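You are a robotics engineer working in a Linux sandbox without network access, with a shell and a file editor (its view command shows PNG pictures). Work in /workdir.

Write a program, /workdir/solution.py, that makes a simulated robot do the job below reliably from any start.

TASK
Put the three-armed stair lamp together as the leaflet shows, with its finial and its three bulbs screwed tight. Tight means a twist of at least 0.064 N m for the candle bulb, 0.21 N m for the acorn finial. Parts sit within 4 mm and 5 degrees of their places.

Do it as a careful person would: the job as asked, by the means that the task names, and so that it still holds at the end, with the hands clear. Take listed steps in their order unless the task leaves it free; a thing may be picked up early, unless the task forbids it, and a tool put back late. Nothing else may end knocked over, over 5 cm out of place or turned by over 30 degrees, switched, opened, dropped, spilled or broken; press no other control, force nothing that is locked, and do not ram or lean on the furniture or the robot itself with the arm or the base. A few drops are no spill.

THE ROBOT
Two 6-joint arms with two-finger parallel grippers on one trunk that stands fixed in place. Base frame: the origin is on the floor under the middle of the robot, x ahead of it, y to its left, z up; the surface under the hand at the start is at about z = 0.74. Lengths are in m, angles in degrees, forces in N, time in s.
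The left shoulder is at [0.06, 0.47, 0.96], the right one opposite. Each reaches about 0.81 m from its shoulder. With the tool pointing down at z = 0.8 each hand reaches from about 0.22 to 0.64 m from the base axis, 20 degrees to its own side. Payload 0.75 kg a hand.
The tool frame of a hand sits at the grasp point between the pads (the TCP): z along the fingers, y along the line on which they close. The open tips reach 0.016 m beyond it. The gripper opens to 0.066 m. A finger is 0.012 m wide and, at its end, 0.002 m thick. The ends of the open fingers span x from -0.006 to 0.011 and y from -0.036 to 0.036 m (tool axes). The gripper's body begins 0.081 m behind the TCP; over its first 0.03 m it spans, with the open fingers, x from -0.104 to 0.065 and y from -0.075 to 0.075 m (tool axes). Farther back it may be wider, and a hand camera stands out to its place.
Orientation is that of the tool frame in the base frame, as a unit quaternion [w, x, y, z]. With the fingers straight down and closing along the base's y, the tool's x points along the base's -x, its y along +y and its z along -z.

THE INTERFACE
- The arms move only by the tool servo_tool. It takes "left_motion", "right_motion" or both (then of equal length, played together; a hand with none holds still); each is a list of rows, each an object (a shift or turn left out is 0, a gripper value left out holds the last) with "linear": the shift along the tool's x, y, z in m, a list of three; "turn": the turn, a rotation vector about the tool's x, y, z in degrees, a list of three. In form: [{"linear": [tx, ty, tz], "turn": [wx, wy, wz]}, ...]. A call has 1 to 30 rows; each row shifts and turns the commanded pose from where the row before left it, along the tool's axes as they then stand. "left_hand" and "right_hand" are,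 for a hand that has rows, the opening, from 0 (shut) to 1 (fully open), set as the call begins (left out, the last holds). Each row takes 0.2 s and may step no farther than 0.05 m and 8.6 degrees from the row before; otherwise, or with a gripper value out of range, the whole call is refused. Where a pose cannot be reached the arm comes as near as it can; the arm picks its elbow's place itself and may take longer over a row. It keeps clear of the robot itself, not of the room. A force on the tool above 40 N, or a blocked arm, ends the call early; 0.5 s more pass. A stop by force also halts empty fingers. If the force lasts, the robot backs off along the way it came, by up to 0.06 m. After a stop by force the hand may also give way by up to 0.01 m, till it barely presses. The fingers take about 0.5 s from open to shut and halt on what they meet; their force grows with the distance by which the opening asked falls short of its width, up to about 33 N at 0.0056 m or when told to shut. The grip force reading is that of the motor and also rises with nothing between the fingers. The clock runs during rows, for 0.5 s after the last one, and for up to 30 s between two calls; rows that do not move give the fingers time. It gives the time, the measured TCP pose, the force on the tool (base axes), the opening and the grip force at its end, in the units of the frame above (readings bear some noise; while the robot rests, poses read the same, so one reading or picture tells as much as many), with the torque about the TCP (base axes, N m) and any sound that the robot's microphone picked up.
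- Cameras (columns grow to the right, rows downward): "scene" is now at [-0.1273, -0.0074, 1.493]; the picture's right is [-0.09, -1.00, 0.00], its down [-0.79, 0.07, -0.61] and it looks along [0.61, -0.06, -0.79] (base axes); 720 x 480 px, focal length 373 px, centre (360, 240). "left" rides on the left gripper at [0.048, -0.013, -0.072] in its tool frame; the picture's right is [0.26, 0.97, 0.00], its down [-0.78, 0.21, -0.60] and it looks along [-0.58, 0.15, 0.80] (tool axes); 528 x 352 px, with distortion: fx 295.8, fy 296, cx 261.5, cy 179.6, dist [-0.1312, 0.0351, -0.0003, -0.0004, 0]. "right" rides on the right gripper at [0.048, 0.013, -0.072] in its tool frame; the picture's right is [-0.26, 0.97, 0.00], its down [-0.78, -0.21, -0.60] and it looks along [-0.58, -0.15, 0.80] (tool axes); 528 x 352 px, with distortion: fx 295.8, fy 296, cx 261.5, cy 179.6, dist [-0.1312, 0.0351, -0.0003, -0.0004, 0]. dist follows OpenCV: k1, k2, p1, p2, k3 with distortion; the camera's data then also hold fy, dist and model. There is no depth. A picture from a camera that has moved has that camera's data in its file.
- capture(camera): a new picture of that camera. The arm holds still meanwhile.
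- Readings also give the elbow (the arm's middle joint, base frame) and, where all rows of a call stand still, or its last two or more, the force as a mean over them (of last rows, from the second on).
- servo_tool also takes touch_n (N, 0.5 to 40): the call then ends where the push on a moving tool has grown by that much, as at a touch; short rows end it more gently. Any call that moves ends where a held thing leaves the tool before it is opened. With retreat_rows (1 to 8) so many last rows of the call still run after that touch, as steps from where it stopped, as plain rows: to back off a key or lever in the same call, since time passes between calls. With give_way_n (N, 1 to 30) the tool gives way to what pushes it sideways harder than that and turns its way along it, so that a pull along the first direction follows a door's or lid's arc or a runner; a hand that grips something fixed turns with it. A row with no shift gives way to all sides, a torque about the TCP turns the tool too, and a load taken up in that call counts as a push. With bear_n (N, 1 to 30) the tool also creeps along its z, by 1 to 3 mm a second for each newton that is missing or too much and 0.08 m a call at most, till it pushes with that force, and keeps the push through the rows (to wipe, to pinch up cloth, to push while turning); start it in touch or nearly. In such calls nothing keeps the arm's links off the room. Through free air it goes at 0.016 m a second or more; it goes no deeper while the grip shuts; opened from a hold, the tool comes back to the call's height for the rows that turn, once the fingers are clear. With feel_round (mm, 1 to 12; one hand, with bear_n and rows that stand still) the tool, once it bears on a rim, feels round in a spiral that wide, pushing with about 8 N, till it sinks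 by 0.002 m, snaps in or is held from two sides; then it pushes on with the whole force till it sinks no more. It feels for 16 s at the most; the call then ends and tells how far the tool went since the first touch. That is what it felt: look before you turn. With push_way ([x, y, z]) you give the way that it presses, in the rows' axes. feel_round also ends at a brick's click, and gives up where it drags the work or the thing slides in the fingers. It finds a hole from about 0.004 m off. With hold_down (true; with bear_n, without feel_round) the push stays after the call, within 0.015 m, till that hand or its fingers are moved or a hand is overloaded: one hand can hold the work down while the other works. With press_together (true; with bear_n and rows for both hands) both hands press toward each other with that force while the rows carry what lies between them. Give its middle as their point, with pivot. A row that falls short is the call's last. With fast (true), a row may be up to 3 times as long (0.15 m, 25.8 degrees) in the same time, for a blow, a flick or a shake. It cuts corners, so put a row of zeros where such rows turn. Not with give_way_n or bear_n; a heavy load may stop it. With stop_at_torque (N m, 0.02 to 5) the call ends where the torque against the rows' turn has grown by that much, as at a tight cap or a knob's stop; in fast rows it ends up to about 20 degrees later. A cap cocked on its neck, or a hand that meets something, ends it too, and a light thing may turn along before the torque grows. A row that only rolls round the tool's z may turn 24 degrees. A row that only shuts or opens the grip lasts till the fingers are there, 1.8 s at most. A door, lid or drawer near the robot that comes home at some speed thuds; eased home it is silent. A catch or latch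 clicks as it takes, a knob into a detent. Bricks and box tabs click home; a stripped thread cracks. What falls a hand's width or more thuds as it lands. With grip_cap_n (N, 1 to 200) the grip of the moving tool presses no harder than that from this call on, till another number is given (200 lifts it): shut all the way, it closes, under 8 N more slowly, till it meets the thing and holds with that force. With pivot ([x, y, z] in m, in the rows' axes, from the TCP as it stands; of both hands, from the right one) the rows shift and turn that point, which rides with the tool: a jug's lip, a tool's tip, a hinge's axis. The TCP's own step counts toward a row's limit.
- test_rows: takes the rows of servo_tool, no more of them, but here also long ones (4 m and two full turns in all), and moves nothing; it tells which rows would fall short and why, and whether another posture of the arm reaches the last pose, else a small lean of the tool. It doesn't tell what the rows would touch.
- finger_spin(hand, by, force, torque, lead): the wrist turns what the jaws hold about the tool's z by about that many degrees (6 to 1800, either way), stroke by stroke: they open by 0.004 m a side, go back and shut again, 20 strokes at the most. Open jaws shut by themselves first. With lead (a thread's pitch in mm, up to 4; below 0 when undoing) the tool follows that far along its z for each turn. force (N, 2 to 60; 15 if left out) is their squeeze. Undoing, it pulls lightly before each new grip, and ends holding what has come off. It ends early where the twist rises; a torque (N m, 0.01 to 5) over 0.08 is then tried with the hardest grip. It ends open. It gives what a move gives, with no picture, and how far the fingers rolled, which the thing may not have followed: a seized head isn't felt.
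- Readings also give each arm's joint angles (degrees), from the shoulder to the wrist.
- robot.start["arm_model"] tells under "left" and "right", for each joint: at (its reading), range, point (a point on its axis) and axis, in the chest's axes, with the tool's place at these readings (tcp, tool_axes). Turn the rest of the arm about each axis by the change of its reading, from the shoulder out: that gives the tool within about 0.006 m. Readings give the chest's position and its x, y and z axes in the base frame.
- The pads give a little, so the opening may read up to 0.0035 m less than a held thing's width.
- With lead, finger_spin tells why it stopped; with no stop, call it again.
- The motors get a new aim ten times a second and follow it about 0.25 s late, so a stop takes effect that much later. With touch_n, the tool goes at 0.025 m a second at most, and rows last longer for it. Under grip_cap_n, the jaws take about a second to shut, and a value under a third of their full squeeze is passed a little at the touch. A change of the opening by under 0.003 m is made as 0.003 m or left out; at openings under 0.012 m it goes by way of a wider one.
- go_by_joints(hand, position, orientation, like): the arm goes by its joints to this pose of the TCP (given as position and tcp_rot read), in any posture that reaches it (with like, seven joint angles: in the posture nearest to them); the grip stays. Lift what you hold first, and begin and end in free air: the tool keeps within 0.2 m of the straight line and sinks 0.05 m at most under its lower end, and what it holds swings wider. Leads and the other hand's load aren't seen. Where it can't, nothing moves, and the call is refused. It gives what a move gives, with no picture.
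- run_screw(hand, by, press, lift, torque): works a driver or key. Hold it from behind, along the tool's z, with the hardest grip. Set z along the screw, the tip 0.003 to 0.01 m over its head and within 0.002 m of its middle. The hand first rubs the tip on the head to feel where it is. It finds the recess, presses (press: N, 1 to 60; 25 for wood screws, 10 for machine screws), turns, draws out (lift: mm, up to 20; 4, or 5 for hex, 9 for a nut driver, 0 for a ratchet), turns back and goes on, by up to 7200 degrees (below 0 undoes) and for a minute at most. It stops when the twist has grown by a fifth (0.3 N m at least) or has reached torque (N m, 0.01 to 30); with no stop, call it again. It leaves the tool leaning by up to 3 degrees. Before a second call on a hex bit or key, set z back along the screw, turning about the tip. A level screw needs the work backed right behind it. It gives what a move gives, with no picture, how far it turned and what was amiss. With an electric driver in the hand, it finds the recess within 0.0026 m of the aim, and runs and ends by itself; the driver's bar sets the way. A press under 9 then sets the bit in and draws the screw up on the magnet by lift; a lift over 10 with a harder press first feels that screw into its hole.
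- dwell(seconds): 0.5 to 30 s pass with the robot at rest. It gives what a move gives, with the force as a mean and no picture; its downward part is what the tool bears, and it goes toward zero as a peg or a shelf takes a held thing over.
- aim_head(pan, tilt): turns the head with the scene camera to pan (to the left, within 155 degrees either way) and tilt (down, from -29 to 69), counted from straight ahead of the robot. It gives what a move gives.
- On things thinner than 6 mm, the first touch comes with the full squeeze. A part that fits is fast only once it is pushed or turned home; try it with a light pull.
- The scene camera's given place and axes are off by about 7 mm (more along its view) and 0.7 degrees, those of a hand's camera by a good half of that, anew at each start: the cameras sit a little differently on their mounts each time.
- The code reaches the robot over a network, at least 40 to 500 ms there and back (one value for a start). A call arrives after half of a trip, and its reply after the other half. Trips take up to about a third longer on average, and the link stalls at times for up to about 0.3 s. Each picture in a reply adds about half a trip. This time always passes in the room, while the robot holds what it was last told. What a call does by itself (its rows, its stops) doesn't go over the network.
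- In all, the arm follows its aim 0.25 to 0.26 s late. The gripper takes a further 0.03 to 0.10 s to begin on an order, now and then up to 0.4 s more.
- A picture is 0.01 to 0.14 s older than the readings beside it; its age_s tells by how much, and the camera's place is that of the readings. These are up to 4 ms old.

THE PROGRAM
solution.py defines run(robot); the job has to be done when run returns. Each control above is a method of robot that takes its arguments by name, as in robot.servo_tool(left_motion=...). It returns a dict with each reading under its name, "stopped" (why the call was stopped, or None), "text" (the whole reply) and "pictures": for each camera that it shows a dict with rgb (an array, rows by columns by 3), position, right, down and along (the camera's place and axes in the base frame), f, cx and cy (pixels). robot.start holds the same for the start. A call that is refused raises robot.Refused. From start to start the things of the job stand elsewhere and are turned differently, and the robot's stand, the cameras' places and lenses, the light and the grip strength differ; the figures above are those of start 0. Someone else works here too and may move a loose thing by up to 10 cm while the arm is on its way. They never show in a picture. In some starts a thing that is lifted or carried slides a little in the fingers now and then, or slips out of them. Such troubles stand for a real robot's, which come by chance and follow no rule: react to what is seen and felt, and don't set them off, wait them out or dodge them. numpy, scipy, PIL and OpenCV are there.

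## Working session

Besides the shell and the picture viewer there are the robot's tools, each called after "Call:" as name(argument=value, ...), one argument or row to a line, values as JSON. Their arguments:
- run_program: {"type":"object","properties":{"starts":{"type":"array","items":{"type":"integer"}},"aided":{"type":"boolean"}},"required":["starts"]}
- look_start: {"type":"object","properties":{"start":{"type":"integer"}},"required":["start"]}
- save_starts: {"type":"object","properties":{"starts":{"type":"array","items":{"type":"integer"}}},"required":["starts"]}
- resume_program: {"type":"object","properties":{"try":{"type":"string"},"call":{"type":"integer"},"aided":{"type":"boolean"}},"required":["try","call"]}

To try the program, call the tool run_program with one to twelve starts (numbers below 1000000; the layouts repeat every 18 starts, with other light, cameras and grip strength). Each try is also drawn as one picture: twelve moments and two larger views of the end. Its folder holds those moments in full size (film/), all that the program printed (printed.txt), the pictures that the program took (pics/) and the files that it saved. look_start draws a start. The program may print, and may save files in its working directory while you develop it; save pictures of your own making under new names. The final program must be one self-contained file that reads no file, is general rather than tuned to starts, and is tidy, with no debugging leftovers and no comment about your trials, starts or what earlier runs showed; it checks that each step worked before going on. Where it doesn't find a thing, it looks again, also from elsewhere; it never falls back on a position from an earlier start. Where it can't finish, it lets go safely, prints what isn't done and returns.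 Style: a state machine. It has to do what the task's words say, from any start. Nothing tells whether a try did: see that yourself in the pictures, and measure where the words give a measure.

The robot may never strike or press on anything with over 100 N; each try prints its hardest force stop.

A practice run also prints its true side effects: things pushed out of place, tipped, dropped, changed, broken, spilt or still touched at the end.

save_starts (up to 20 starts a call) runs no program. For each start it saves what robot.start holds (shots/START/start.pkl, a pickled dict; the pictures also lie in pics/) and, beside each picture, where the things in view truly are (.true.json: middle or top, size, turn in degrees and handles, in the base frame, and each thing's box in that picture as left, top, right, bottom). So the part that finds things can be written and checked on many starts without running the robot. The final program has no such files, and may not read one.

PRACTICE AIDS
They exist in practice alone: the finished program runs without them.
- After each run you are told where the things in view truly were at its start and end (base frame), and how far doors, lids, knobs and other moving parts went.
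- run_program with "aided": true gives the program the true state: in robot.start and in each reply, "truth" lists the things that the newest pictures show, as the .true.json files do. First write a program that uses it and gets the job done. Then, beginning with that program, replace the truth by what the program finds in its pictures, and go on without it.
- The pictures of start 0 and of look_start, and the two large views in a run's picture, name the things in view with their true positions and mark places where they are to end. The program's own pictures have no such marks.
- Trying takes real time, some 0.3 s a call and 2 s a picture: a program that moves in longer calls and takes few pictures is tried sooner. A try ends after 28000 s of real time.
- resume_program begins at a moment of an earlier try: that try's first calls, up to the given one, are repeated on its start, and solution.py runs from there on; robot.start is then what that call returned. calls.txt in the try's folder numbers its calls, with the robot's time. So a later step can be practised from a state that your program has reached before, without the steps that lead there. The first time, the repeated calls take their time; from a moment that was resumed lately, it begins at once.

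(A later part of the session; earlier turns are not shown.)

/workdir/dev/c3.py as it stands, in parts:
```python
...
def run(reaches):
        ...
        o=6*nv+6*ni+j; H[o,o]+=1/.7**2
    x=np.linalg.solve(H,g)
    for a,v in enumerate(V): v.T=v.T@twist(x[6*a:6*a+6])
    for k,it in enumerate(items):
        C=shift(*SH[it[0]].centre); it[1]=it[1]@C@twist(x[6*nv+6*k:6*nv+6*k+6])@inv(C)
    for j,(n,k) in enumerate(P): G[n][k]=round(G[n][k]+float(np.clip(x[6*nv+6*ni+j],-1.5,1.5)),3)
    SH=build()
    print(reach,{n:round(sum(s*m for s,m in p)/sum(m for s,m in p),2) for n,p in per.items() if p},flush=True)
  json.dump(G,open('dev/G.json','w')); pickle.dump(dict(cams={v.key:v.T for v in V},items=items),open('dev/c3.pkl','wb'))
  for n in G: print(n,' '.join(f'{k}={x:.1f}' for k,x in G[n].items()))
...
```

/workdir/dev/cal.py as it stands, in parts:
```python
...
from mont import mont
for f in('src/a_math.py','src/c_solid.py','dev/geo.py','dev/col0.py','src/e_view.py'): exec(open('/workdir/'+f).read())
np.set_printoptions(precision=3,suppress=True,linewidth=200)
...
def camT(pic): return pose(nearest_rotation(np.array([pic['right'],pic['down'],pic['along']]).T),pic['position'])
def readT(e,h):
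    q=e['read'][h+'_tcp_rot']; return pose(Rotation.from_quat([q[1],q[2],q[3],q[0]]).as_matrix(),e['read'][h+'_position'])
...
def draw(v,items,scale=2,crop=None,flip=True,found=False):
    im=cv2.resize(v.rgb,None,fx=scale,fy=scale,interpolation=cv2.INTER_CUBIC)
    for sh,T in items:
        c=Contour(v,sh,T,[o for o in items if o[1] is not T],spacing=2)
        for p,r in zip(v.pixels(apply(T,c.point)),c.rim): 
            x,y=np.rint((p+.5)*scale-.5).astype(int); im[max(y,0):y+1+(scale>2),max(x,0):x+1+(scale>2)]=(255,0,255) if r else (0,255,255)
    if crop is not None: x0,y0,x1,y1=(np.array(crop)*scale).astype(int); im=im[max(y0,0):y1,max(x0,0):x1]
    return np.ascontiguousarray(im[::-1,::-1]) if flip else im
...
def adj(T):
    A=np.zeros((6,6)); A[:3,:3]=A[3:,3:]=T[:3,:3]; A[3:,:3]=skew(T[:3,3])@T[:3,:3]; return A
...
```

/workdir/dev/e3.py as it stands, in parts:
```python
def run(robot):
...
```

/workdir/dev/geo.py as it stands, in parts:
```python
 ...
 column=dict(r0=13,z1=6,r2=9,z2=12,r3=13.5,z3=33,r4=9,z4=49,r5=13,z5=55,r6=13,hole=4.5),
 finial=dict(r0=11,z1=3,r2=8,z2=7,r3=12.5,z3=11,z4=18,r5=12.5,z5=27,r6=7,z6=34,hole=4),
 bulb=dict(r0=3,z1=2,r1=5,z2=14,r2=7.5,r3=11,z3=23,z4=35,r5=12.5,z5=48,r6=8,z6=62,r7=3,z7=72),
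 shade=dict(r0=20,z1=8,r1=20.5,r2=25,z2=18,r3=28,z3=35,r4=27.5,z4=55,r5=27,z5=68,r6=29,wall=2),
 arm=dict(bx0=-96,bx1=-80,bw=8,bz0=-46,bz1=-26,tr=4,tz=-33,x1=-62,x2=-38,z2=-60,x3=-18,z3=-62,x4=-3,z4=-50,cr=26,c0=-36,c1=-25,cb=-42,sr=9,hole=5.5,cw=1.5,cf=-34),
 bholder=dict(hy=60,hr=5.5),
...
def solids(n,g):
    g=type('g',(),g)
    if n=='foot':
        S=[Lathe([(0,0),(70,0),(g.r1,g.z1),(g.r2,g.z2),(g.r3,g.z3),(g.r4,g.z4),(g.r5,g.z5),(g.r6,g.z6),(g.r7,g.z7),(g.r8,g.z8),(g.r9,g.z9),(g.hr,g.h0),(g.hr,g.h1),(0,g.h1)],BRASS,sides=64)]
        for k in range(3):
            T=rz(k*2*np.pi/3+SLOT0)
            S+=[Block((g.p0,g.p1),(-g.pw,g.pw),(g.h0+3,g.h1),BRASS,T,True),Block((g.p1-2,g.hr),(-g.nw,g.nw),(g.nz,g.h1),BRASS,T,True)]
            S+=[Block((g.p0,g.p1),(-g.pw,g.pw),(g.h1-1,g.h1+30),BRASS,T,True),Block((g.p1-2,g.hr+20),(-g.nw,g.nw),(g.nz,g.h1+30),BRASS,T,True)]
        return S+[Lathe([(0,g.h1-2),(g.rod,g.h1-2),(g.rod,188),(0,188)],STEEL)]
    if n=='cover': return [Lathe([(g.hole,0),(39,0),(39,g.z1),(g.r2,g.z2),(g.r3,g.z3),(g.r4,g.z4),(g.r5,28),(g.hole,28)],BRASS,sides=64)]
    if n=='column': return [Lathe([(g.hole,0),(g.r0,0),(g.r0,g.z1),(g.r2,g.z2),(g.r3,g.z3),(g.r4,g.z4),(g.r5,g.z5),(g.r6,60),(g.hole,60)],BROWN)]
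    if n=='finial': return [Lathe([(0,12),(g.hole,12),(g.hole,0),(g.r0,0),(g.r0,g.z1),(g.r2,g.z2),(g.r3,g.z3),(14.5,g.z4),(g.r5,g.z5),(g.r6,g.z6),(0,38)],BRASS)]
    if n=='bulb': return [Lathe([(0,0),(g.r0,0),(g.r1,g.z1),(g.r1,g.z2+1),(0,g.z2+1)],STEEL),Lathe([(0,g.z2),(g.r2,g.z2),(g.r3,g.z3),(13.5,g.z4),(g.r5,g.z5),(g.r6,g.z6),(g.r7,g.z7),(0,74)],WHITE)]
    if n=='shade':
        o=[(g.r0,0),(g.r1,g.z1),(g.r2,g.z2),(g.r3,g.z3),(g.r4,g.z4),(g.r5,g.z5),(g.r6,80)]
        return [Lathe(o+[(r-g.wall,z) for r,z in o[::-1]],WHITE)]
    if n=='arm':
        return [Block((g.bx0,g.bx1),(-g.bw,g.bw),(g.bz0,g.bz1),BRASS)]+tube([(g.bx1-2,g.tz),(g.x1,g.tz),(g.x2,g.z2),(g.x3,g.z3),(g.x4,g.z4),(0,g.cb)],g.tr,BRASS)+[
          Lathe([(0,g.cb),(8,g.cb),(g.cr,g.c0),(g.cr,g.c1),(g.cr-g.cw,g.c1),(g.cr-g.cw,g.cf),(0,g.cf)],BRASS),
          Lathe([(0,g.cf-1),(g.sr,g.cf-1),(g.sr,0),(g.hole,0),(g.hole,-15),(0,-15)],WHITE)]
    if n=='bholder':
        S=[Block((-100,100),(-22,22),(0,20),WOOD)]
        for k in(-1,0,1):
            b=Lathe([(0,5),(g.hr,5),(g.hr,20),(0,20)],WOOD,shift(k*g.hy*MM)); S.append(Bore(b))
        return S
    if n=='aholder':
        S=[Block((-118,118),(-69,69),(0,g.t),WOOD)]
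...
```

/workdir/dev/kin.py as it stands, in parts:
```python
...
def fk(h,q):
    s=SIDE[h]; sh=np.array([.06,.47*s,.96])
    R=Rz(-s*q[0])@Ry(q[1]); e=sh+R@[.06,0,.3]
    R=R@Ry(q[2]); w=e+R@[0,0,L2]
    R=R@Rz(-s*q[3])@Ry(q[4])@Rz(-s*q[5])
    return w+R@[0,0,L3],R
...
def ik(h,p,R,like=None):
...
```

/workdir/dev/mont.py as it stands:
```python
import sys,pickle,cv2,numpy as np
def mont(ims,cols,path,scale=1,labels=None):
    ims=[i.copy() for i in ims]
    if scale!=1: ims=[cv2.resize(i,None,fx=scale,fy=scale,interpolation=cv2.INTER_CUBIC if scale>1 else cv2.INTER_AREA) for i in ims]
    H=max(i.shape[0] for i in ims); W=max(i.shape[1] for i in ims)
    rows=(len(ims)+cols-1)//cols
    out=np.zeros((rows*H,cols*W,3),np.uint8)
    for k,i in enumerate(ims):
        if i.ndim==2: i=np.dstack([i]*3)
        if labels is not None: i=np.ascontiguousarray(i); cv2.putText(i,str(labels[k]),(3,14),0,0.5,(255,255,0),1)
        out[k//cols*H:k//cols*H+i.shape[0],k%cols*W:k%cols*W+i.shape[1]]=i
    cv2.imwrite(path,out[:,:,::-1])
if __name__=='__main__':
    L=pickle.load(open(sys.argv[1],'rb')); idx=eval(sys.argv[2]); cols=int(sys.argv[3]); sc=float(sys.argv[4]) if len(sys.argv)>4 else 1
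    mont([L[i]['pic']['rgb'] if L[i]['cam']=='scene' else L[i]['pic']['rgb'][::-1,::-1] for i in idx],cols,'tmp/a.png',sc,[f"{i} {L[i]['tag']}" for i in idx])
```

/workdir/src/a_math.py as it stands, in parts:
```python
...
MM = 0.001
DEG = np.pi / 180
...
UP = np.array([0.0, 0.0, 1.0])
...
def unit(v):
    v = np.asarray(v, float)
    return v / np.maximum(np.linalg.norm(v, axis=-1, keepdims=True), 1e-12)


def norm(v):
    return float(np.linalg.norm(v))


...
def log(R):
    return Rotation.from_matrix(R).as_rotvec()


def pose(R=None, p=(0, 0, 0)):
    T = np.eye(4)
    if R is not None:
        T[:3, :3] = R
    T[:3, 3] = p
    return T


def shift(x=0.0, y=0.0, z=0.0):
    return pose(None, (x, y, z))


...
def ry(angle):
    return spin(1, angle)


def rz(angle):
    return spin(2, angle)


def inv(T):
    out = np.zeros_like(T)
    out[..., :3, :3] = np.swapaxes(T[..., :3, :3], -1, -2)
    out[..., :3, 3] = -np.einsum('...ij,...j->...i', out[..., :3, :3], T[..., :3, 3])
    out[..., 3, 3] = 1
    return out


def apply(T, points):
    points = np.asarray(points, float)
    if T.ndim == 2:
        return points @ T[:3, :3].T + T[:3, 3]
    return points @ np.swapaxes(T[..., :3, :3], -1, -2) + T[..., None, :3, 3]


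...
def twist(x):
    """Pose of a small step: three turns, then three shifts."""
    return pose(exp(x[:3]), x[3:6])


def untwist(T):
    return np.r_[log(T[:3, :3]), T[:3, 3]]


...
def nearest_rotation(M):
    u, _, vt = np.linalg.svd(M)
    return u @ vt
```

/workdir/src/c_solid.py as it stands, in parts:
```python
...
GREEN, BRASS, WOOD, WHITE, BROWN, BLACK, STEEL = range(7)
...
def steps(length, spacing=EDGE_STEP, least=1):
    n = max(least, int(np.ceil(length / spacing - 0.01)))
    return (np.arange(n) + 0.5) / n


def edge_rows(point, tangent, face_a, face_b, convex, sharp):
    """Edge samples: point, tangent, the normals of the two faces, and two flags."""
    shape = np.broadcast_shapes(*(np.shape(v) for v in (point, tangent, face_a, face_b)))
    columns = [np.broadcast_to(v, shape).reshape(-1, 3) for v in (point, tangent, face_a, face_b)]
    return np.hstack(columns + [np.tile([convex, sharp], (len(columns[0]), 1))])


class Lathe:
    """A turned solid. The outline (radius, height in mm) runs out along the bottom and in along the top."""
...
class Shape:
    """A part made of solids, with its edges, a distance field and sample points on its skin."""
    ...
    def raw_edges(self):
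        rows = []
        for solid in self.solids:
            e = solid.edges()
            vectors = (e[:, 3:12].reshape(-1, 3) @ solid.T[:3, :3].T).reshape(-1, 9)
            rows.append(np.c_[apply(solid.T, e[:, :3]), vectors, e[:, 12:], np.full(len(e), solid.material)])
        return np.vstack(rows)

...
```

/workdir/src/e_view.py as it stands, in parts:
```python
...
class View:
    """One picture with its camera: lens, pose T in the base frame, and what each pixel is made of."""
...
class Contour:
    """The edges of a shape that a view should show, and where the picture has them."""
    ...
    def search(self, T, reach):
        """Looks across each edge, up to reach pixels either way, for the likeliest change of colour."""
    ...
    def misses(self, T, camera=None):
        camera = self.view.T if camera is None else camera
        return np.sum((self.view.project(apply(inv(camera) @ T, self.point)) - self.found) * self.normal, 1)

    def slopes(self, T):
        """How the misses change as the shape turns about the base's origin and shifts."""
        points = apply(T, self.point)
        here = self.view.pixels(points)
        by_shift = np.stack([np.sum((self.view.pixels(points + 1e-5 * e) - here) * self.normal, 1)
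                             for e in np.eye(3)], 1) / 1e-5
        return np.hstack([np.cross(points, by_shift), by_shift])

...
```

View /workdir/tmp/a.png

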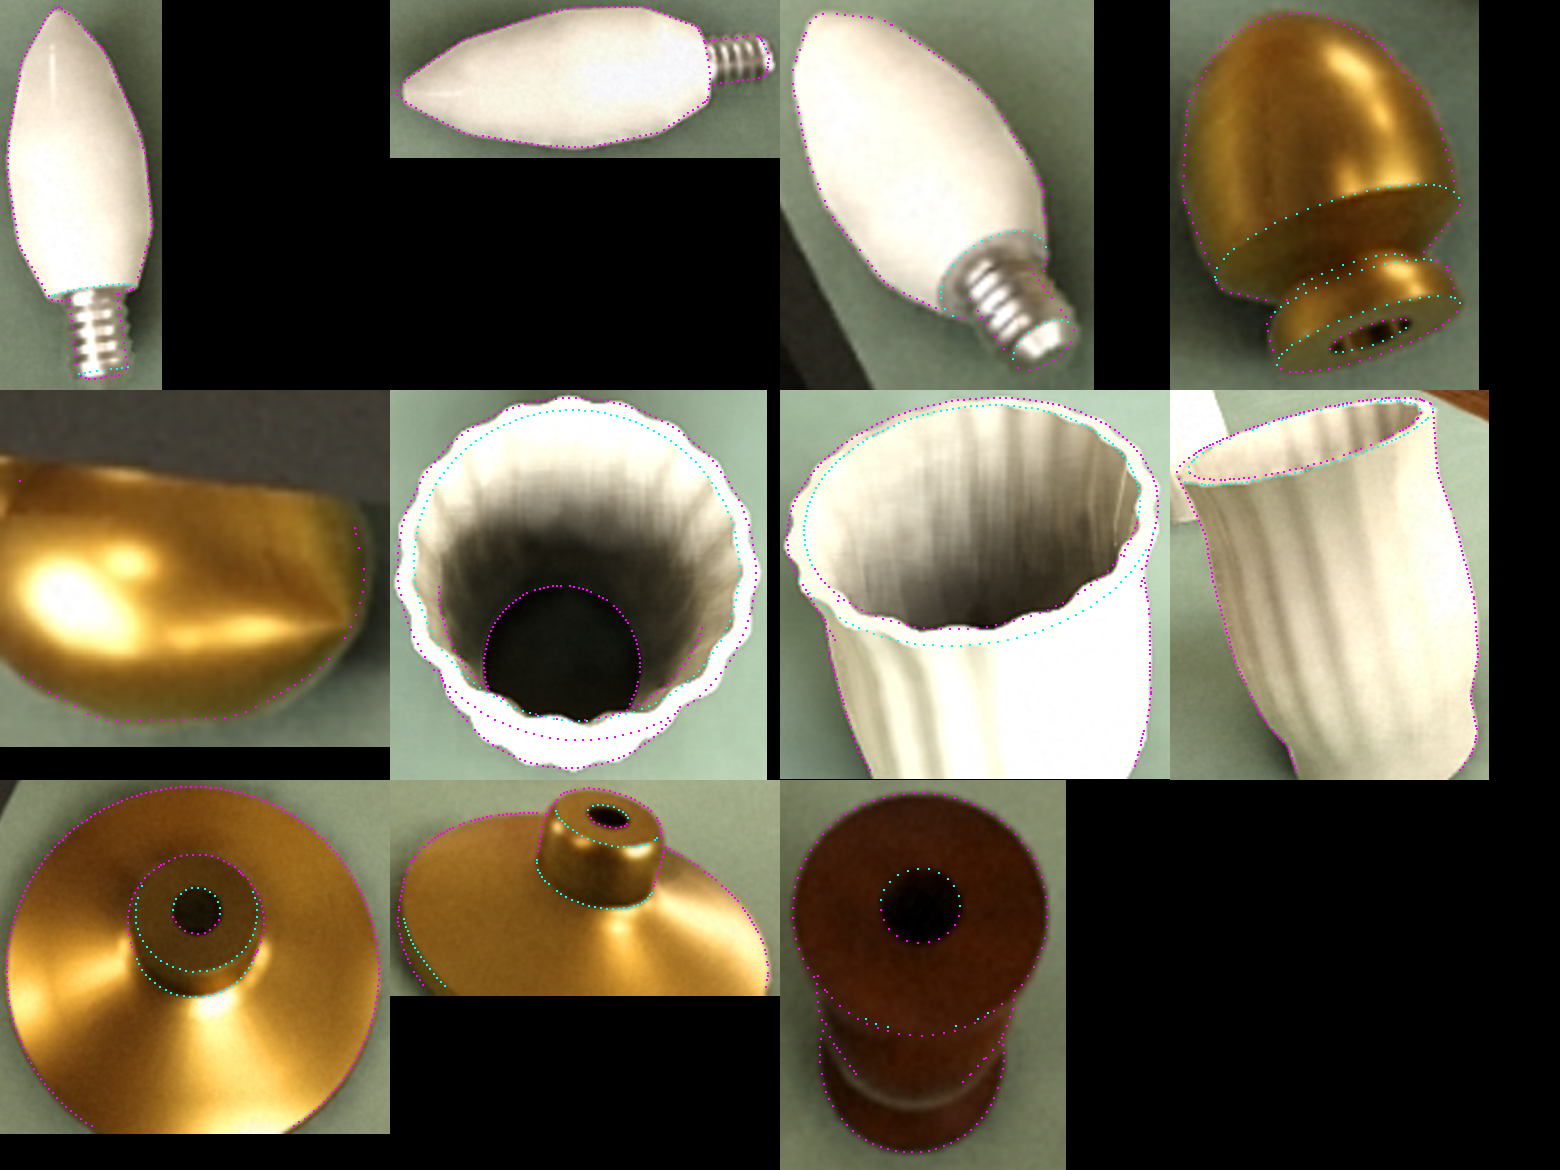

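```bash
cd /workdir; python3 - <<'E'
import json,re
s=open('dev/geo.py').read()
s=s.replace("Lathe([(0,g.cb),(8,g.cb),(g.cr,g.c0),","Lathe([(0,g.cb),(5,g.cb),(g.cq,g.c0-1.5),(g.cr,g.c0),").replace("cw=1.5,cf=-34)","cw=1.5,cf=-34,cq=10)")
s=s.replace("Lathe([(0,0),(g.r0,0),(g.r1,g.z1),(g.r1,g.z2+1),(0,g.z2+1)],STEEL)","Lathe([(0,0),(3.5,0),(5.4,1.6),(5.4,g.z2+1),(0,g.z2+1)],STEEL)")
s=s.replace("(g.r3,g.z3),(13.5,g.z4),(g.r5,g.z5),(g.r6,g.z6),(g.r7,g.z7),(0,74)]","(g.r3,g.z3),(g.r4,g.z4),(g.r5,g.z5),(g.r6,g.z6),(g.r7,g.z7),(0,74)]").replace("bulb=dict(","bulb=dict(r4=13.5,")
s=s.replace("(g.r1,g.z1),(g.r2,g.z2),(g.r3,g.z3),(g.r4,g.z4),(g.r5,g.z5),(g.r6,g.z6),(g.r7,g.z7),(g.r8,g.z8)","(70,g.z1),(g.r3,g.z3),(g.r5,g.z5),(g.r6,g.z6),(g.r7,g.z7),(g.r8,g.z8)")
s=s.replace("(g.rod,188),(0,188)]","(g.rod,186.5),(g.rod-1,188),(0,188)]")
s=s.replace("(14.5,g.z4)","(g.r4,g.z4)").replace("finial=dict(","finial=dict(r4=14.5,")
open('dev/geo.py','w').write(s)
G=json.load(open('dev/G.json')); G['arm'].update(cf=-28,cb=-39); G['bulb'].update(z3=22,z4=34,z5=46,z6=61,r7=2,z7=73.3); G['finial'].update(z4=17,z5=26,r5=12.8)
json.dump(G,open('dev/G.json','w'))
E
python3 dev/c3.py "[4,4,3,3,2.5,2.5,2.5]" | tail -10
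cat > dev/c5.py <<'E'
exec(open('/workdir/dev/cal.py').read())
from scipy.optimize import least_squares
st=pickle.load(open('dev/c3.pkl','rb'))
SIDE={'left':1,'right':-1}
def fkT(h,q):
    s=SIDE[h]
    return shift(.06,.47*s,.96)@rz(-s*q[0])@ry(q[1])@shift(.06,0,.3)@ry(q[2])@shift(0,0,.3)@rz(-s*q[3])@ry(q[4])@rz(-s*q[5])@shift(0,0,.2)
def frames(h,q):
    s=SIDE[h]; F=[]; T=shift(.06,.47*s,.96)
    for M,ax in((rz(-s*q[0]),(0,0,-s)),(ry(q[1]),(0,1,0)),(shift(.06,0,.3)@ry(q[2]),(0,1,0)),(shift(0,0,.3)@rz(-s*q[3]),(0,0,-s)),(ry(q[4]),(0,1,0)),(rz(-s*q[5]),(0,0,-s))):
        T=T@M; F.append((T,T[:3,:3]@ax))
    return F
def grav(h,q):
    F=frames(h,q); m=[(1,.8,(0.02,0,.2)),(2,.75,(0,0,.15)),(4,.2,(0,0,.04)),(5,.7,(-.01,0,.09))]
    return np.array([sum(np.cross(apply(F[k][0],c)-F[j][0][:3,3],[0,0,-9.81*w])@F[j][1] for k,w,c in m if k>=j) for j in range(6)])
for runs in(('005_start0','004_start0'),('005_start18',)):
  Ls={r:pickle.load(open(f'runs/{r}/log.pkl','rb')) for r in runs}
  for h in('left','right'):
    D=[]
    for (r,i),T in st['cams'].items():
        if r in Ls and Ls[r][i]['cam']==h:
            e=Ls[r][i]; q=np.delete(e['read'][h+'_joint angles'],2)*DEG; Tt=readT(e,h)
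            D.append((r,i,q,camT(e['pic']),T,grav(h,q)))
    C=inv(fkT(h,D[0][2]))@D[0][3]
    def res(x,mode):
        out=[]
        for r,i,q,Tr,T,g in D:
            dq=x[:6]+(x[12:18]*g if mode>0 else 0)+(x[18:24]*np.tanh(g/.05) if mode>1 else 0)
            P=twist(np.r_[x[24:27],x[27:30]]*(mode>2))@fkT(h,q+dq)@twist(x[6:12])@inv(fkT(h,q))@Tr
            W=shift(0,0,.15); d=untwist(inv(P@W)@T@W); out.append(d/([.2*DEG]*3+[.7*MM]*3))
        return np.r_[np.concatenate(out),x[:6]/.05,x[6:9]/.05,x[9:12]/.006,x[12:18]/.01,x[18:24]/.01,x[24:27]/.01,x[27:]/.005]
    for mode in(0,1,2,3):
        s=least_squares(res,np.zeros(30),args=(mode,),loss='soft_l1',x_scale=.01); r=res(s.x,mode)[:6*len(D)].reshape(-1,6)*([.2]*3+[.7]*3)
        print(runs[0],h,mode,len(D),'rms',np.sqrt((r**2).mean(0)).round(2),'dq',(s.x[:6]/DEG).round(1),'mount',(s.x[6:9]/DEG).round(1),(s.x[9:12]/MM).round(1),*([(s.x[12:18]/DEG).round(2)] if mode else []),*([(s.x[18:24]/DEG).round(2)] if mode>1 else []),*([(s.x[24:27]/DEG).round(2),(s.x[27:]/MM).round(1)] if mode>2 else []))
E
python3 dev/c5.py
```

```text
2.5 {'foot': 0.8, 'cover': 0.78, 'column': 0.87, 'finial': 0.81, 'bulb': 0.73, 'shade': 0.7, 'arm': 0.72, 'bholder': 0.86, 'aholder': 0.74}
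foot r1=69.6 z1=7.1 r2=70.2 z2=7.1 r3=56.0 z3=15.4 r4=55.7 z4=15.8 r5=21.9 z5=25.6 r6=14.8 z6=38.4 r7=14.3 z7=47.8 r8=12.4 z8=54.2 r9=29.1 z9=54.9 hr=37.9 h0=61.1 h1=87.3 rod=3.8 p0=12.7 p1=28.7 pw=8.0 nw=4.8 nz=75.4
cover z1=4.5 r2=30.0 z2=7.1 r3=12.4 z3=15.0 r4=12.7 z4=24.3 r5=10.9 hole=4.3
column r0=13.9 z1=3.4 r2=9.5 z2=10.4 r3=12.6 z3=34.0 r4=8.5 z4=50.6 r5=13.0 z5=55.7 r6=13.8 hole=4.3
finial r4=14.4 r0=9.7 z1=3.8 r2=6.6 z2=5.8 r3=13.3 z3=10.1 z4=17.5 r5=12.9 z5=26.1 r6=8.0 z6=33.7 hole=4.3
bulb r4=13.5 r0=2.6 z1=1.0 r1=4.3 z2=13.6 r2=7.9 r3=12.3 z3=23.3 z4=35.7 r5=12.9 z5=43.7 r6=8.8 z6=60.4 r7=2.0 z7=71.6
shade r0=22.8 z1=10.0 r1=23.3 r2=27.5 z2=22.4 r3=29.0 z3=34.2 r4=28.6 z4=53.2 r5=27.2 z5=64.9 r6=29.5 wall=2.7
arm bx0=-96.0 bx1=-80.3 bw=7.8 bz0=-50.7 bz1=-29.9 tr=4.1 tz=-35.4 x1=-60.5 x2=-42.0 z2=-58.6 x3=-16.3 z3=-59.8 x4=-1.1 z4=-51.7 cr=26.8 c0=-30.0 c1=-21.3 cb=-39.5 sr=10.6 hole=6.3 cw=1.8 cf=-29.0 cq=10.6
bholder hy=57.7 hr=6.4
aholder t=6.7 px=80.0 py=-49.8 ow=15.1 iw=9.0 h=34.1 sy=9.2 sw=6.1 sh=11.4
005_start0 left 0 28 rms [0.2  0.33 0.2  1.55 0.73 0.89] dq [-1.4 -0.5  0.6  3.6 -0.4 -1.2] mount [ 0.  -0.2  1.2] [-2.   1.4 -3.4]
005_start0 left 1 28 rms [0.2  0.33 0.21 1.57 0.59 0.88] dq [-1.4 -0.7  0.6  3.5 -0.4 -1.2] mount [ 0.  -0.2  1.2] [-1.9  1.4 -3. ] [-0.    0.03  0.01 -0.03  0.11  0.  ]
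005_start0 left 2 28 rms [0.2  0.33 0.21 1.57 0.59 0.88] dq [-1.4 -0.7  0.6  3.5 -0.4 -1.2] mount [ 0.  -0.2  1.2] [-2.   1.4 -3. ] [-0.    0.03  0.01 -0.08  0.11  0.  ] [-0.   -0.03  0.02  0.02  0.01  0.03]
005_start0 left 3 28 rms [0.18 0.33 0.2  1.18 0.34 0.41] dq [-1.1 -0.3  0.3  3.6 -0.3 -1. ] mount [-0.1 -0.1  1. ] [-2.5  0.7 -2.7] [ 0.    0.   -0.02 -0.13  0.04  0.  ] [ 0.   -0.01  0.01  0.01 -0.01  0.02] [-0.08 -0.02  0.04] [0.3 2.6 0.8]
005_start0 right 0 17 rms [0.17 0.2  0.18 0.98 1.09 1.07] dq [ 0.3 -0.  -0.2 -0.4  0.2  2.2] mount [-0.4  0.3  2.2] [ 0.4 -0.6 -2.1]
005_start0 right 1 17 rms [0.16 0.19 0.17 1.07 0.93 1.09] dq [ 0.3  0.2 -0.  -0.4  0.2  2.1] mount [-0.4  0.4  2.1] [ 0.6 -0.4 -2.2] [-0.   -0.04 -0.06 -0.56 -0.14 -0.  ]
005_start0 right 2 17 rms [0.17 0.19 0.16 1.03 0.91 1.11] dq [ 0.3  0.2 -0.  -0.4  0.2  2.1] mount [-0.4  0.4  2.1] [ 0.8 -0.4 -2.2] [-0.   -0.03 -0.07 -0.33 -0.03 -0.  ] [ 0.    0.01 -0.   -0.12 -0.09 -0.04]
005_start0 right 3 17 rms [0.14 0.14 0.07 0.64 0.33 0.48] dq [ 0.8 -0.7 -0.3 -0.7  0.4  2.2] mount [-0.3  0.2  2.2] [ 0.1 -0.7 -3.5] [ 0.    0.01 -0.   -0.05 -0.22  0.  ] [ 0.   -0.03 -0.01  0.04  0.04  0.  ] [ 0.02  0.83 -0.62] [-9.3  1.9 -0.4]
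005_start18 left 0 21 rms [0.23 0.5  0.23 1.68 0.56 0.91] dq [-1.4 -0.5  0.6  3.5 -0.4 -1.1] mount [-0.3  0.2  1.1] [-4.4 -0.3 -3.7]
005_start18 left 1 21 rms [0.23 0.5  0.24 1.71 0.49 0.88] dq [-1.4 -0.7  0.6  3.5 -0.4 -1.1] mount [-0.3  0.2  1.1] [-4.5 -0.4 -3.4] [-0.    0.02  0.02  0.01  0.17  0.  ]
005_start18 left 2 21 rms [0.23 0.5  0.24 1.71 0.49 0.88] dq [-1.4 -0.7  0.5  3.5 -0.4 -1.1] mount [-0.3  0.2  1.1] [-4.5 -0.4 -3.5] [-0.    0.02  0.02 -0.02  0.16  0.  ] [ 0.   -0.03  0.02  0.02  0.01  0.02]
005_start18 left 3 21 rms [0.21 0.5  0.23 1.41 0.27 0.45] dq [-0.9 -0.6  0.5  3.6 -0.3 -1.1] mount [-0.4  0.2  1. ] [-4.7 -0.8 -2.8] [ 0.    0.01 -0.01  0.03  0.08  0.  ] [-0.   -0.02  0.02 -0.03 -0.01  0.01] [0.05 0.18 0.2 ] [-1.1  3.7  0.4]
005_start18 right 0 12 rms [0.15 0.14 0.22 0.62 0.92 1.  ] dq [ 0.3 -0.2  0.1 -0.6  0.3  2.3] mount [0.2 0.2 2.3] [-7.3  3.   5.1]
005_start18 right 1 12 rms [0.14 0.12 0.21 0.62 0.55 1.16] dq [ 0.3 -0.1  0.4 -0.6  0.3  2.3] mount [0.2 0.2 2.3] [-6.9  3.1  5.3] [ 0.   -0.01 -0.11 -0.57 -0.15  0.  ]
005_start18 right 2 12 rms [0.15 0.12 0.2  0.63 0.54 1.16] dq [ 0.2 -0.1  0.4 -0.6  0.3  2.3] mount [0.2 0.3 2.3] [-6.8  3.1  5.4] [ 0.   -0.01 -0.11 -0.48 -0.11  0.  ] [ 0.   -0.    0.01 -0.09 -0.02  0.  ]
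005_start18 right 3 12 rms [0.1  0.15 0.07 0.39 0.33 0.55] dq [ 0.8 -0.7 -0.2 -0.7  0.4  2.3] mount [0.3 0.3 2.3] [-6.4  3.6  3.7] [ 0.    0.01 -0.03 -0.17 -0.15  0.  ] [-0.   -0.03 -0.01 -0.06 -0.02  0.02] [ 0.02  0.66 -0.55] [-6.8  0.4 -1.3]
```

```bash
cd /workdir
python3 - <<'E'
import sys; sys.path.insert(0,'/workdir/dev')
from mont import *
M=pickle.load(open('/workdir/runs/005_start18/log.pkl','rb'))
def c(L,i,x,y,w,h):
    a=L[i]['pic']['rgb'][::-1,::-1][y:y+h,x:x+w]
    return cv2.resize((255*(a/255.)**.5).astype(np.uint8),(520,int(520*h/w)),interpolation=cv2.INTER_CUBIC)
mont([c(M,34,130,50,200,200),c(M,36,130,50,200,200),c(M,39,130,50,200,200),c(M,38,0,0,528,352),c(M,41,0,0,528,352),c(M,40,0,0,528,352)],3,'/workdir/tmp/a.png')
print([M[i]['read']['left_grip_width'] for i in(38,40,41)],[M[i]['read']['right_grip_width'] for i in(42,43)])
E
```

```text
[0.066, 0.0, 0.026] [0.0, 0.026]
```

View /workdir/tmp/a.png

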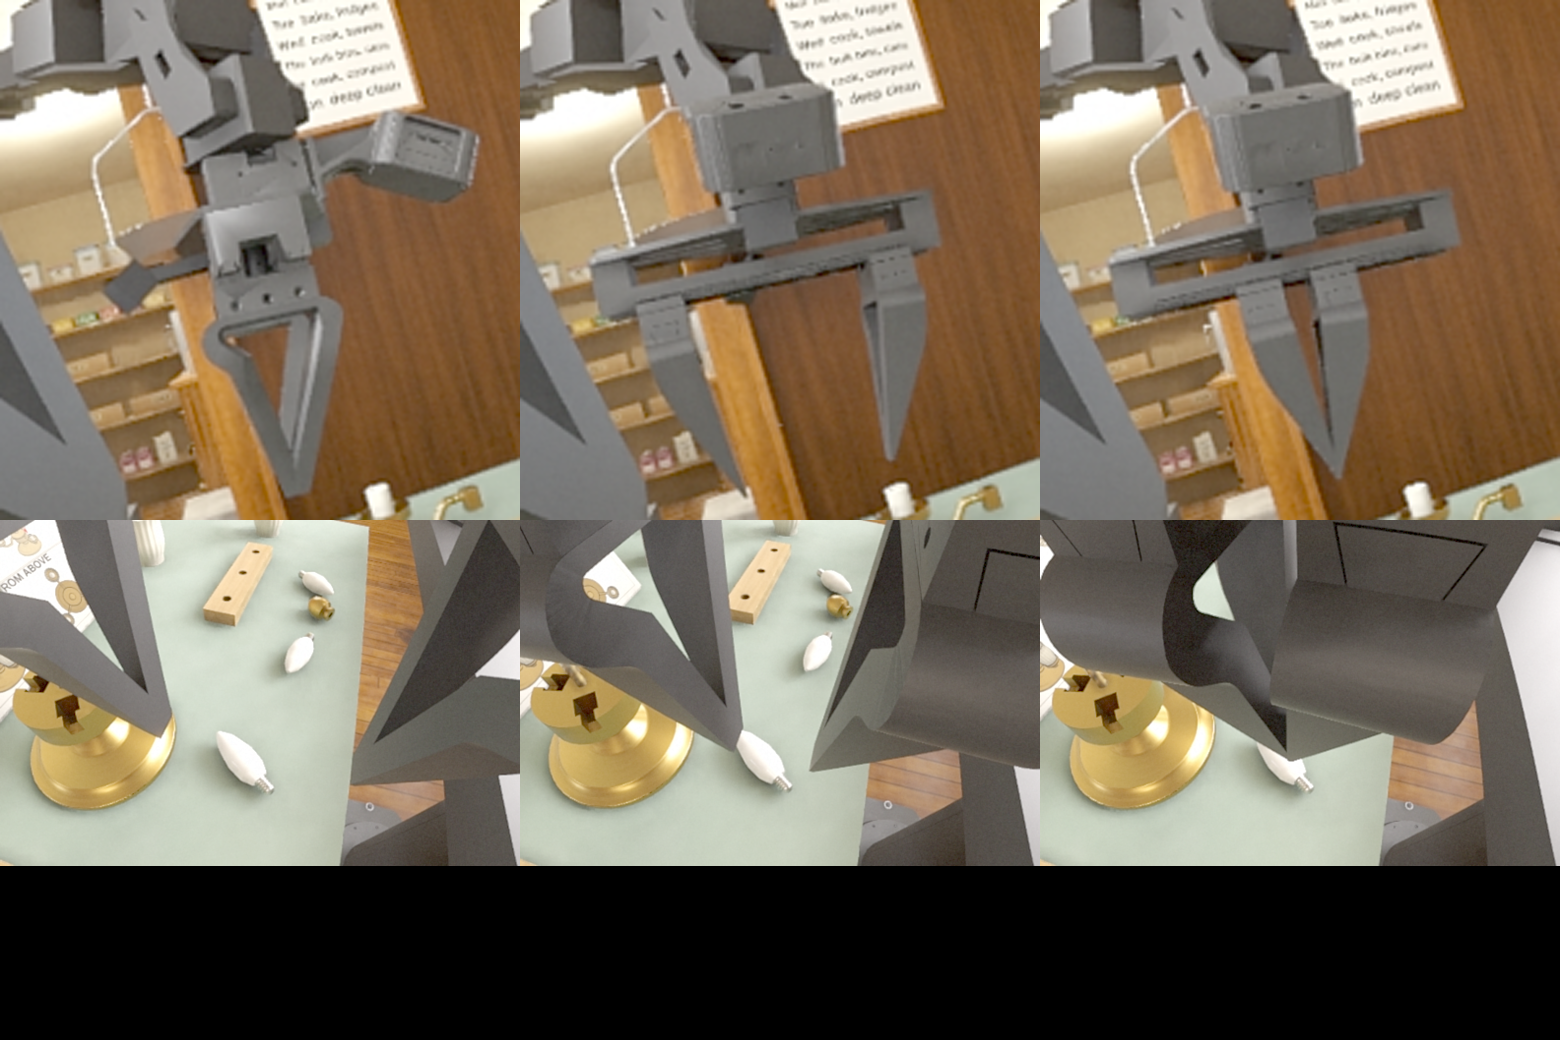

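```bash
cd /workdir; cat >> src/c_solid.py <<'E'


class Wedge:
    """A solid between two level rectangles, each given as (x0, x1, y0, y1, z) in mm."""

    def __init__(self, low, high, material, T=np.eye(4)):
        self.material, self.T = material, T
        self.corners = np.array([[(x0, y0, z), (x1, y0, z), (x1, y1, z), (x0, y1, z)]
                                 for x0, x1, y0, y1, z in (low, high)], float) * MM
        bottom, top = self.corners
        self.sides = unit(np.cross(np.roll(bottom, -1, 0) - bottom, top - bottom))

    def edges(self):
        bottom, top = self.corners
        rows = []
        for k in range(4):
            for a, b, face in ((bottom[k], top[k], self.sides[k - 1]), (bottom[k], bottom[k - 3], -UP),
                               (top[k], top[k - 3], UP)):
                rows.append(edge_rows(a + steps(norm(b - a), 0.6 * MM)[:, None] * (b - a), unit(b - a),
                                      self.sides[k], face, 1, 1))
        return np.vstack(rows)

    def distance(self, points):
        points = apply(inv(self.T), points)
        bottom, top = self.corners
        planes = np.c_[points @ self.sides.T - np.sum(self.sides * bottom, 1),
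                       bottom[0, 2] - points[:, 2], points[:, 2] - top[0, 2]]
        return planes.max(1)
E
cat > dev/c6.py <<'E'
exec(open('/workdir/dev/cal.py').read())
F=dict(b0=-24,b1=21,bi=2.5,bo=17,t0=-4,t1=6,to=2,ti=0)
def fsol(F,s):
    f=type('g',(),F); ys=lambda a,b:(a,b) if s>0 else (-b,-a)
    return [Wedge((f.b0,f.b1,*ys(f.bi,f.bo),-40),(f.t0,f.t1,*ys(f.ti,f.to),16),BLACK)]
def mount0(h):
    s=1 if h=='left' else -1
    return pose(nearest_rotation(np.array([[.256*s,.9667,0],[-.776,.2055*s,-.596],[-.576,.1528*s,.803]]).T),(.048,-.013*s,-.072))
S=[]
for i in range(18):
    s=pickle.load(open(f'shots/{i}/start.pkl','rb'))
    for h in('left','right'): S.append([h,mount0(h),[(View(s['pictures'][h],None),s[h+'_grip_width'])]])
for r in('005_start0','005_start18'):
    L=pickle.load(open(f'runs/{r}/log.pkl','rb'))
    for h,ii in(('left',(2,38,40,41)),('right',(23,25,42,43))): S.append([h,mount0(h),[(View(L[i]['pic'],None),L[i]['read'][h+'_grip_width']) for i in ii]])
keys=list(F)
for it,reach in enumerate([30,30,25,25,20,15,15,10,10,7,7,5,5,3,3,3,3]):
    FS={s:Shape(fsol(F,s)) for s in(1,-1)}; D={}
    for s in FS:
        base=FS[s].raw_edges()[:,:3]; d=[]
        for k in keys:
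            o=Shape.__new__(Shape); o.solids=fsol({**F,k:F[k]+1e-6},s); d.append(((o.raw_edges()[:,:3]-base)/1e-6)[FS[s].kept])
        D[s]=np.stack(d,2)
    N=6*len(S)+len(keys); H=np.zeros((N,N)); g=np.zeros(N); sup=[]
    for a,(h,M,vs) in enumerate(S):
        for v,w_ in vs:
            v.T=M
            for s in FS:
                T=shift(0,s*w_/2,0); c=Contour(v,FS[s],T,[(FS[-s],shift(0,-s*w_/2,0))]); c.search(T,reach); r=c.misses(T); J=c.slopes(T)
                ok=c.rim&(c.point[:,2]>(-.03 if w_>.05 else -.01))
                w=ok*c.weight/(1+(r/max(.6,reach/3))**2)/4; sup.append(np.mean(np.abs(r[ok])<1))
                JJ=np.hstack([-J@adj(v.T),np.einsum('ni,nik->nk',J[:,3:],D[s][c.index])]); ix=np.r_[6*a:6*a+6,N-len(keys):N]
                H[np.ix_(ix,ix)]+=JJ.T@(JJ*w[:,None]); g[ix]-=JJ.T@(w*r)
        ix=np.r_[6*a:6*a+6]; W=np.r_[[1/(.3*DEG)**2]*3,[1/.003**2]*3]*(1+reach); H[ix,ix]+=W; g[ix]-=W*untwist(inv(mount0(h))@M)
    for j,k in enumerate(keys): H[N-len(keys)+j,N-len(keys)+j]+=1e6 if k=='ti' and 0 else 1
    x=np.linalg.solve(H,g)
    for a in range(len(S)): S[a][1]=S[a][1]@twist(x[6*a:6*a+6])
    for j,k in enumerate(keys): F[k]+=x[N-len(keys)+j]
print({k:round(float(v),2) for k,v in F.items()},np.mean(sup),np.min(sup))
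X=np.array([np.r_[log(M[:3,:3]@mount0(h)[:3,:3].T)/DEG,(M-mount0(h))[:3,3]/MM] for h,M,_ in S]); print(X.mean(0),X.std(0),np.abs(X).max(0)); print(X[-4:],X[:2])
out=[]
for a,k in((-4,1),(-4,3),(-4,2),(-1,0),(-1,3),(11,0)):
    h,M,vs=S[a]; v,w_=vs[k]; v.T=M; out.append(draw(v,[(FS[s],shift(0,s*w_/2,0)) for s in FS],1))
mont(out,3,'tmp/a.png')
E
python3 dev/c6.py
```

```text
{'b0': -19.68, 'b1': 21.24, 'bi': 4.89, 'bo': 24.58, 't0': -0.27, 't1': 9.63, 'to': 1.32, 'ti': -0.26} 0.9550100974736141 0.25925925925925924
[-0.027  0.003  0.031 -0.001  0.084  0.411] [0.084 0.083 0.132 3.053 2.042 3.62 ] [0.217 0.184 0.282 7.473 5.342 7.731]
[[-0.095 -0.064  0.101 -1.043  1.102 -2.441]
 [-0.083  0.064  0.094  1.293 -1.135 -2.551]
 [-0.217  0.032  0.27  -2.968 -0.72  -2.591]
 [-0.03   0.022  0.151 -4.672  3.136  3.937]] [[-0.084 -0.07   0.086 -1.064  1.112 -2.457]
 [-0.043  0.031  0.086  1.327 -1.084 -2.586]]
```

View /workdir/tmp/a.png

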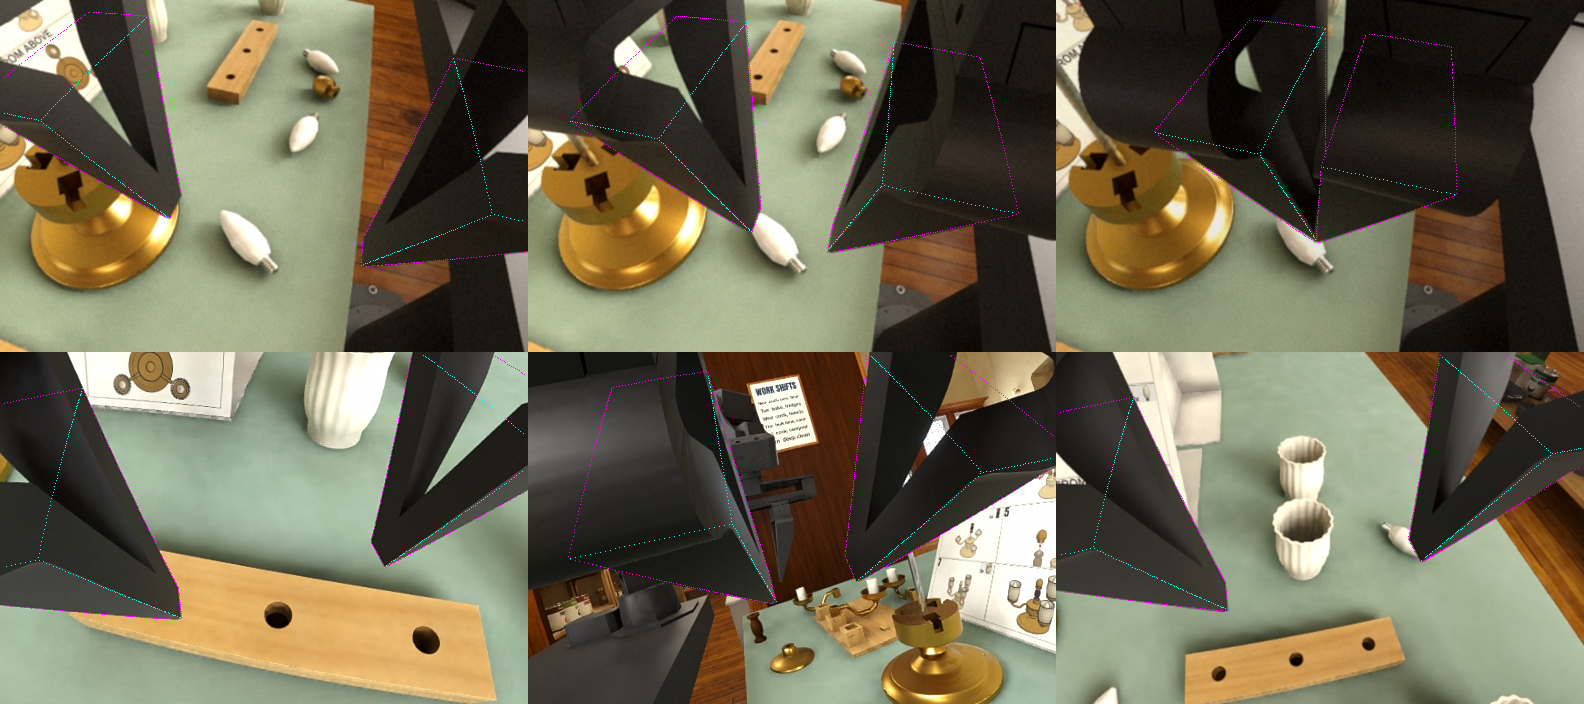

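```bash
cd /workdir
python3 - <<'E'
exec(open('dev/kin.py').read())
for run in('005_start0','005_start18'):
  L=pickle.load(open(f'runs/{run}/log.pkl','rb'))
  for h in('left','right'):
    D=[]
    for e in L[:35]:
        if e['cam']!=h: continue
        q=np.radians(np.delete(e['read'][h+'_joint angles'],2)); qc=ik(h,*e['cmd'][h],q)
        a=q[1]+A1; b=q[1]+q[2]; p,R=fk(h,q); s=SIDE[h]; u=np.array([np.cos(q[0]),-s*np.sin(q[0]),0])
        D.append(np.r_[np.degrees(q-qc),np.sin(a),np.sin(b),R[:,2]@u])
        if run[-2:]=='t0' and h=='left': print(np.degrees(q).round(),np.degrees(q-qc).round(2))
    D=np.array(D)
    for j in range(6):
        X=np.c_[np.ones(len(D)),D[:,6:]]; c=np.linalg.lstsq(X,D[:,j],rcond=None)[0]; print(run,h,j,c.round(2),'res',(D[:,j]-X@c).std().round(2),np.abs(D[:,j]-X@c).max().round(2))
E
```

```text
[ 21.  -3. 141.  -0.  42.   0.] [ 0.31  0.09 -0.17 -0.3   0.38  0.5 ]
[  2.  22. 104.  -0.  54.   0.] [ 0.2   0.46 -0.22 -0.1   0.36  0.  ]
[  2.  22. 104.  -0.  54. -45.] [ 0.2   0.56 -0.02 -0.2   0.06  0.4 ]
[  2.  22. 104.  -0.  54. -89.] [ 0.2   0.56  0.08 -0.3   0.06  0.6 ]
[  2.  22. 104.  -0.  54.  90.] [ 0.2   0.46 -0.22 -0.2   0.36 -0.4 ]
[  2.  10. 141.   1. -10.  -1.] [ 0.3   0.25 -0.24  1.2   0.69 -1.1 ]
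[24. 27. 92.  0. 62. -0.] [-0.27  0.53 -0.12  0.    0.19 -0.2 ]
[ 24.  27.  92.  -0.  62. -90.] [-0.27  0.53 -0.32 -0.1   0.49  0.2 ]
[24. 27. 92.  0. 62. 90.] [-0.17  0.53 -0.32  0.    0.49 -0.5 ]
[   9.   22.  107.   39.   50. -101.] [ 0.26  0.37 -0.07 -0.25 -0.    0.09]
[16. 31. 91.  0. 39. -0.] [-0.3   0.44  0.04  0.    0.22 -0.2 ]
[ 16.  26. 111.  -2.   5.   2.] [-0.3   1.82 -0.21 -2.    0.68  1.7 ]
[ 40.   2. 161.  -0. -28.   1.] [ 0.07  0.14 -0.38 -0.5   0.84  0.6 ]
[45. 27. 76. -0. 58.  0.] [-0.2   0.51  0.98 -0.2   0.01  0.1 ]
[ 45.  21. 104.   1.  17.  -1.] [-0.2   1.86 -0.27  0.6   0.62 -0.7 ]
[ 45.  20. 120.   1. -13.  -1.] [-0.1   1.73 -0.4   1.3   0.87 -1.2 ]
[ 33.  24.  98.  44.  37. -72.] [ 0.28  0.48  0.93 -0.59 -0.06  0.61]
[ 57.  24.  97. -44.  38.  72.] [-0.28  0.88  0.33  0.79  0.34 -1.11]
[45. 15. 98. -1. 29.  1.] [ 0.4   1.95 -0.11 -1.1   0.66  1.4 ]
[53. 11. 94.  0. 77. 53.] [-0.33  1.65  0.95  0.   -0.2  -0.53]
[ 36. -10. 114.  -0.  77. -24.] [ 0.49  1.14  0.06 -0.2  -0.1   0.69]
[ 24. -26. 132.  22.  52. -47.] [ 0.1   1.09 -0.21 -0.16  0.49 -0.02]
005_start0 left 0 [ 0.61 -0.52 -0.37 -0.2 ] res 0.23 0.48
005_start0 left 1 [-1.29 -0.15  2.25  1.4 ] res 0.43 0.88
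005_start0 left 2 [-1.2   0.2   1.33  0.18] res 0.36 0.8
005_start0 left 3 [ 0.05  0.02 -0.27  0.19] res 0.67 2.0
005_start0 left 4 [ 0.79 -0.04 -0.71  0.51] res 0.21 0.45
005_start0 left 5 [ 0.25 -0.39  0.02 -0.15] res 0.73 1.77
005_start0 right 0 [ 0.04 -0.1   0.18 -0.2 ] res 0.13 0.3
005_start0 right 1 [-0.02 -1.13  1.46  0.36] res 0.31 0.66
005_start0 right 2 [-1.57  0.53  1.49  0.67] res 0.2 0.43
005_start0 right 3 [-0.65  0.89  0.18  0.83] res 0.38 0.91
005_start0 right 4 [ 0.61  0.16 -0.43  0.19] res 0.17 0.31
005_start0 right 5 [ 0.29 -0.93  0.33 -1.09] res 0.5 1.26
005_start18 left 0 [ 0.91 -0.83 -0.51 -0.29] res 0.21 0.42
005_start18 left 1 [-1.39 -0.23  2.39  1.46] res 0.46 0.94
005_start18 left 2 [-1.24  0.49  1.28  0.08] res 0.4 0.94
005_start18 left 3 [ 1.56  0.31 -2.21  0.37] res 0.43 1.38
005_start18 left 4 [ 0.74 -0.29 -0.62  0.68] res 0.24 0.51
005_start18 left 5 [-0.95 -0.47  1.65 -0.55] res 0.49 1.43
005_start18 right 0 [ 0.02 -0.18  0.25 -0.22] res 0.16 0.34
005_start18 right 1 [-0.02 -0.85  1.27  0.34] res 0.32 0.73
005_start18 right 2 [-1.48  0.26  1.58  0.73] res 0.17 0.39
005_start18 right 3 [-0.74  0.46  0.57  0.83] res 0.38 1.06
005_start18 right 4 [ 0.41  0.51 -0.54  0.12] res 0.17 0.3
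005_start18 right 5 [ 0.67  0.17 -0.71 -1.36] res 0.57 1.5
```

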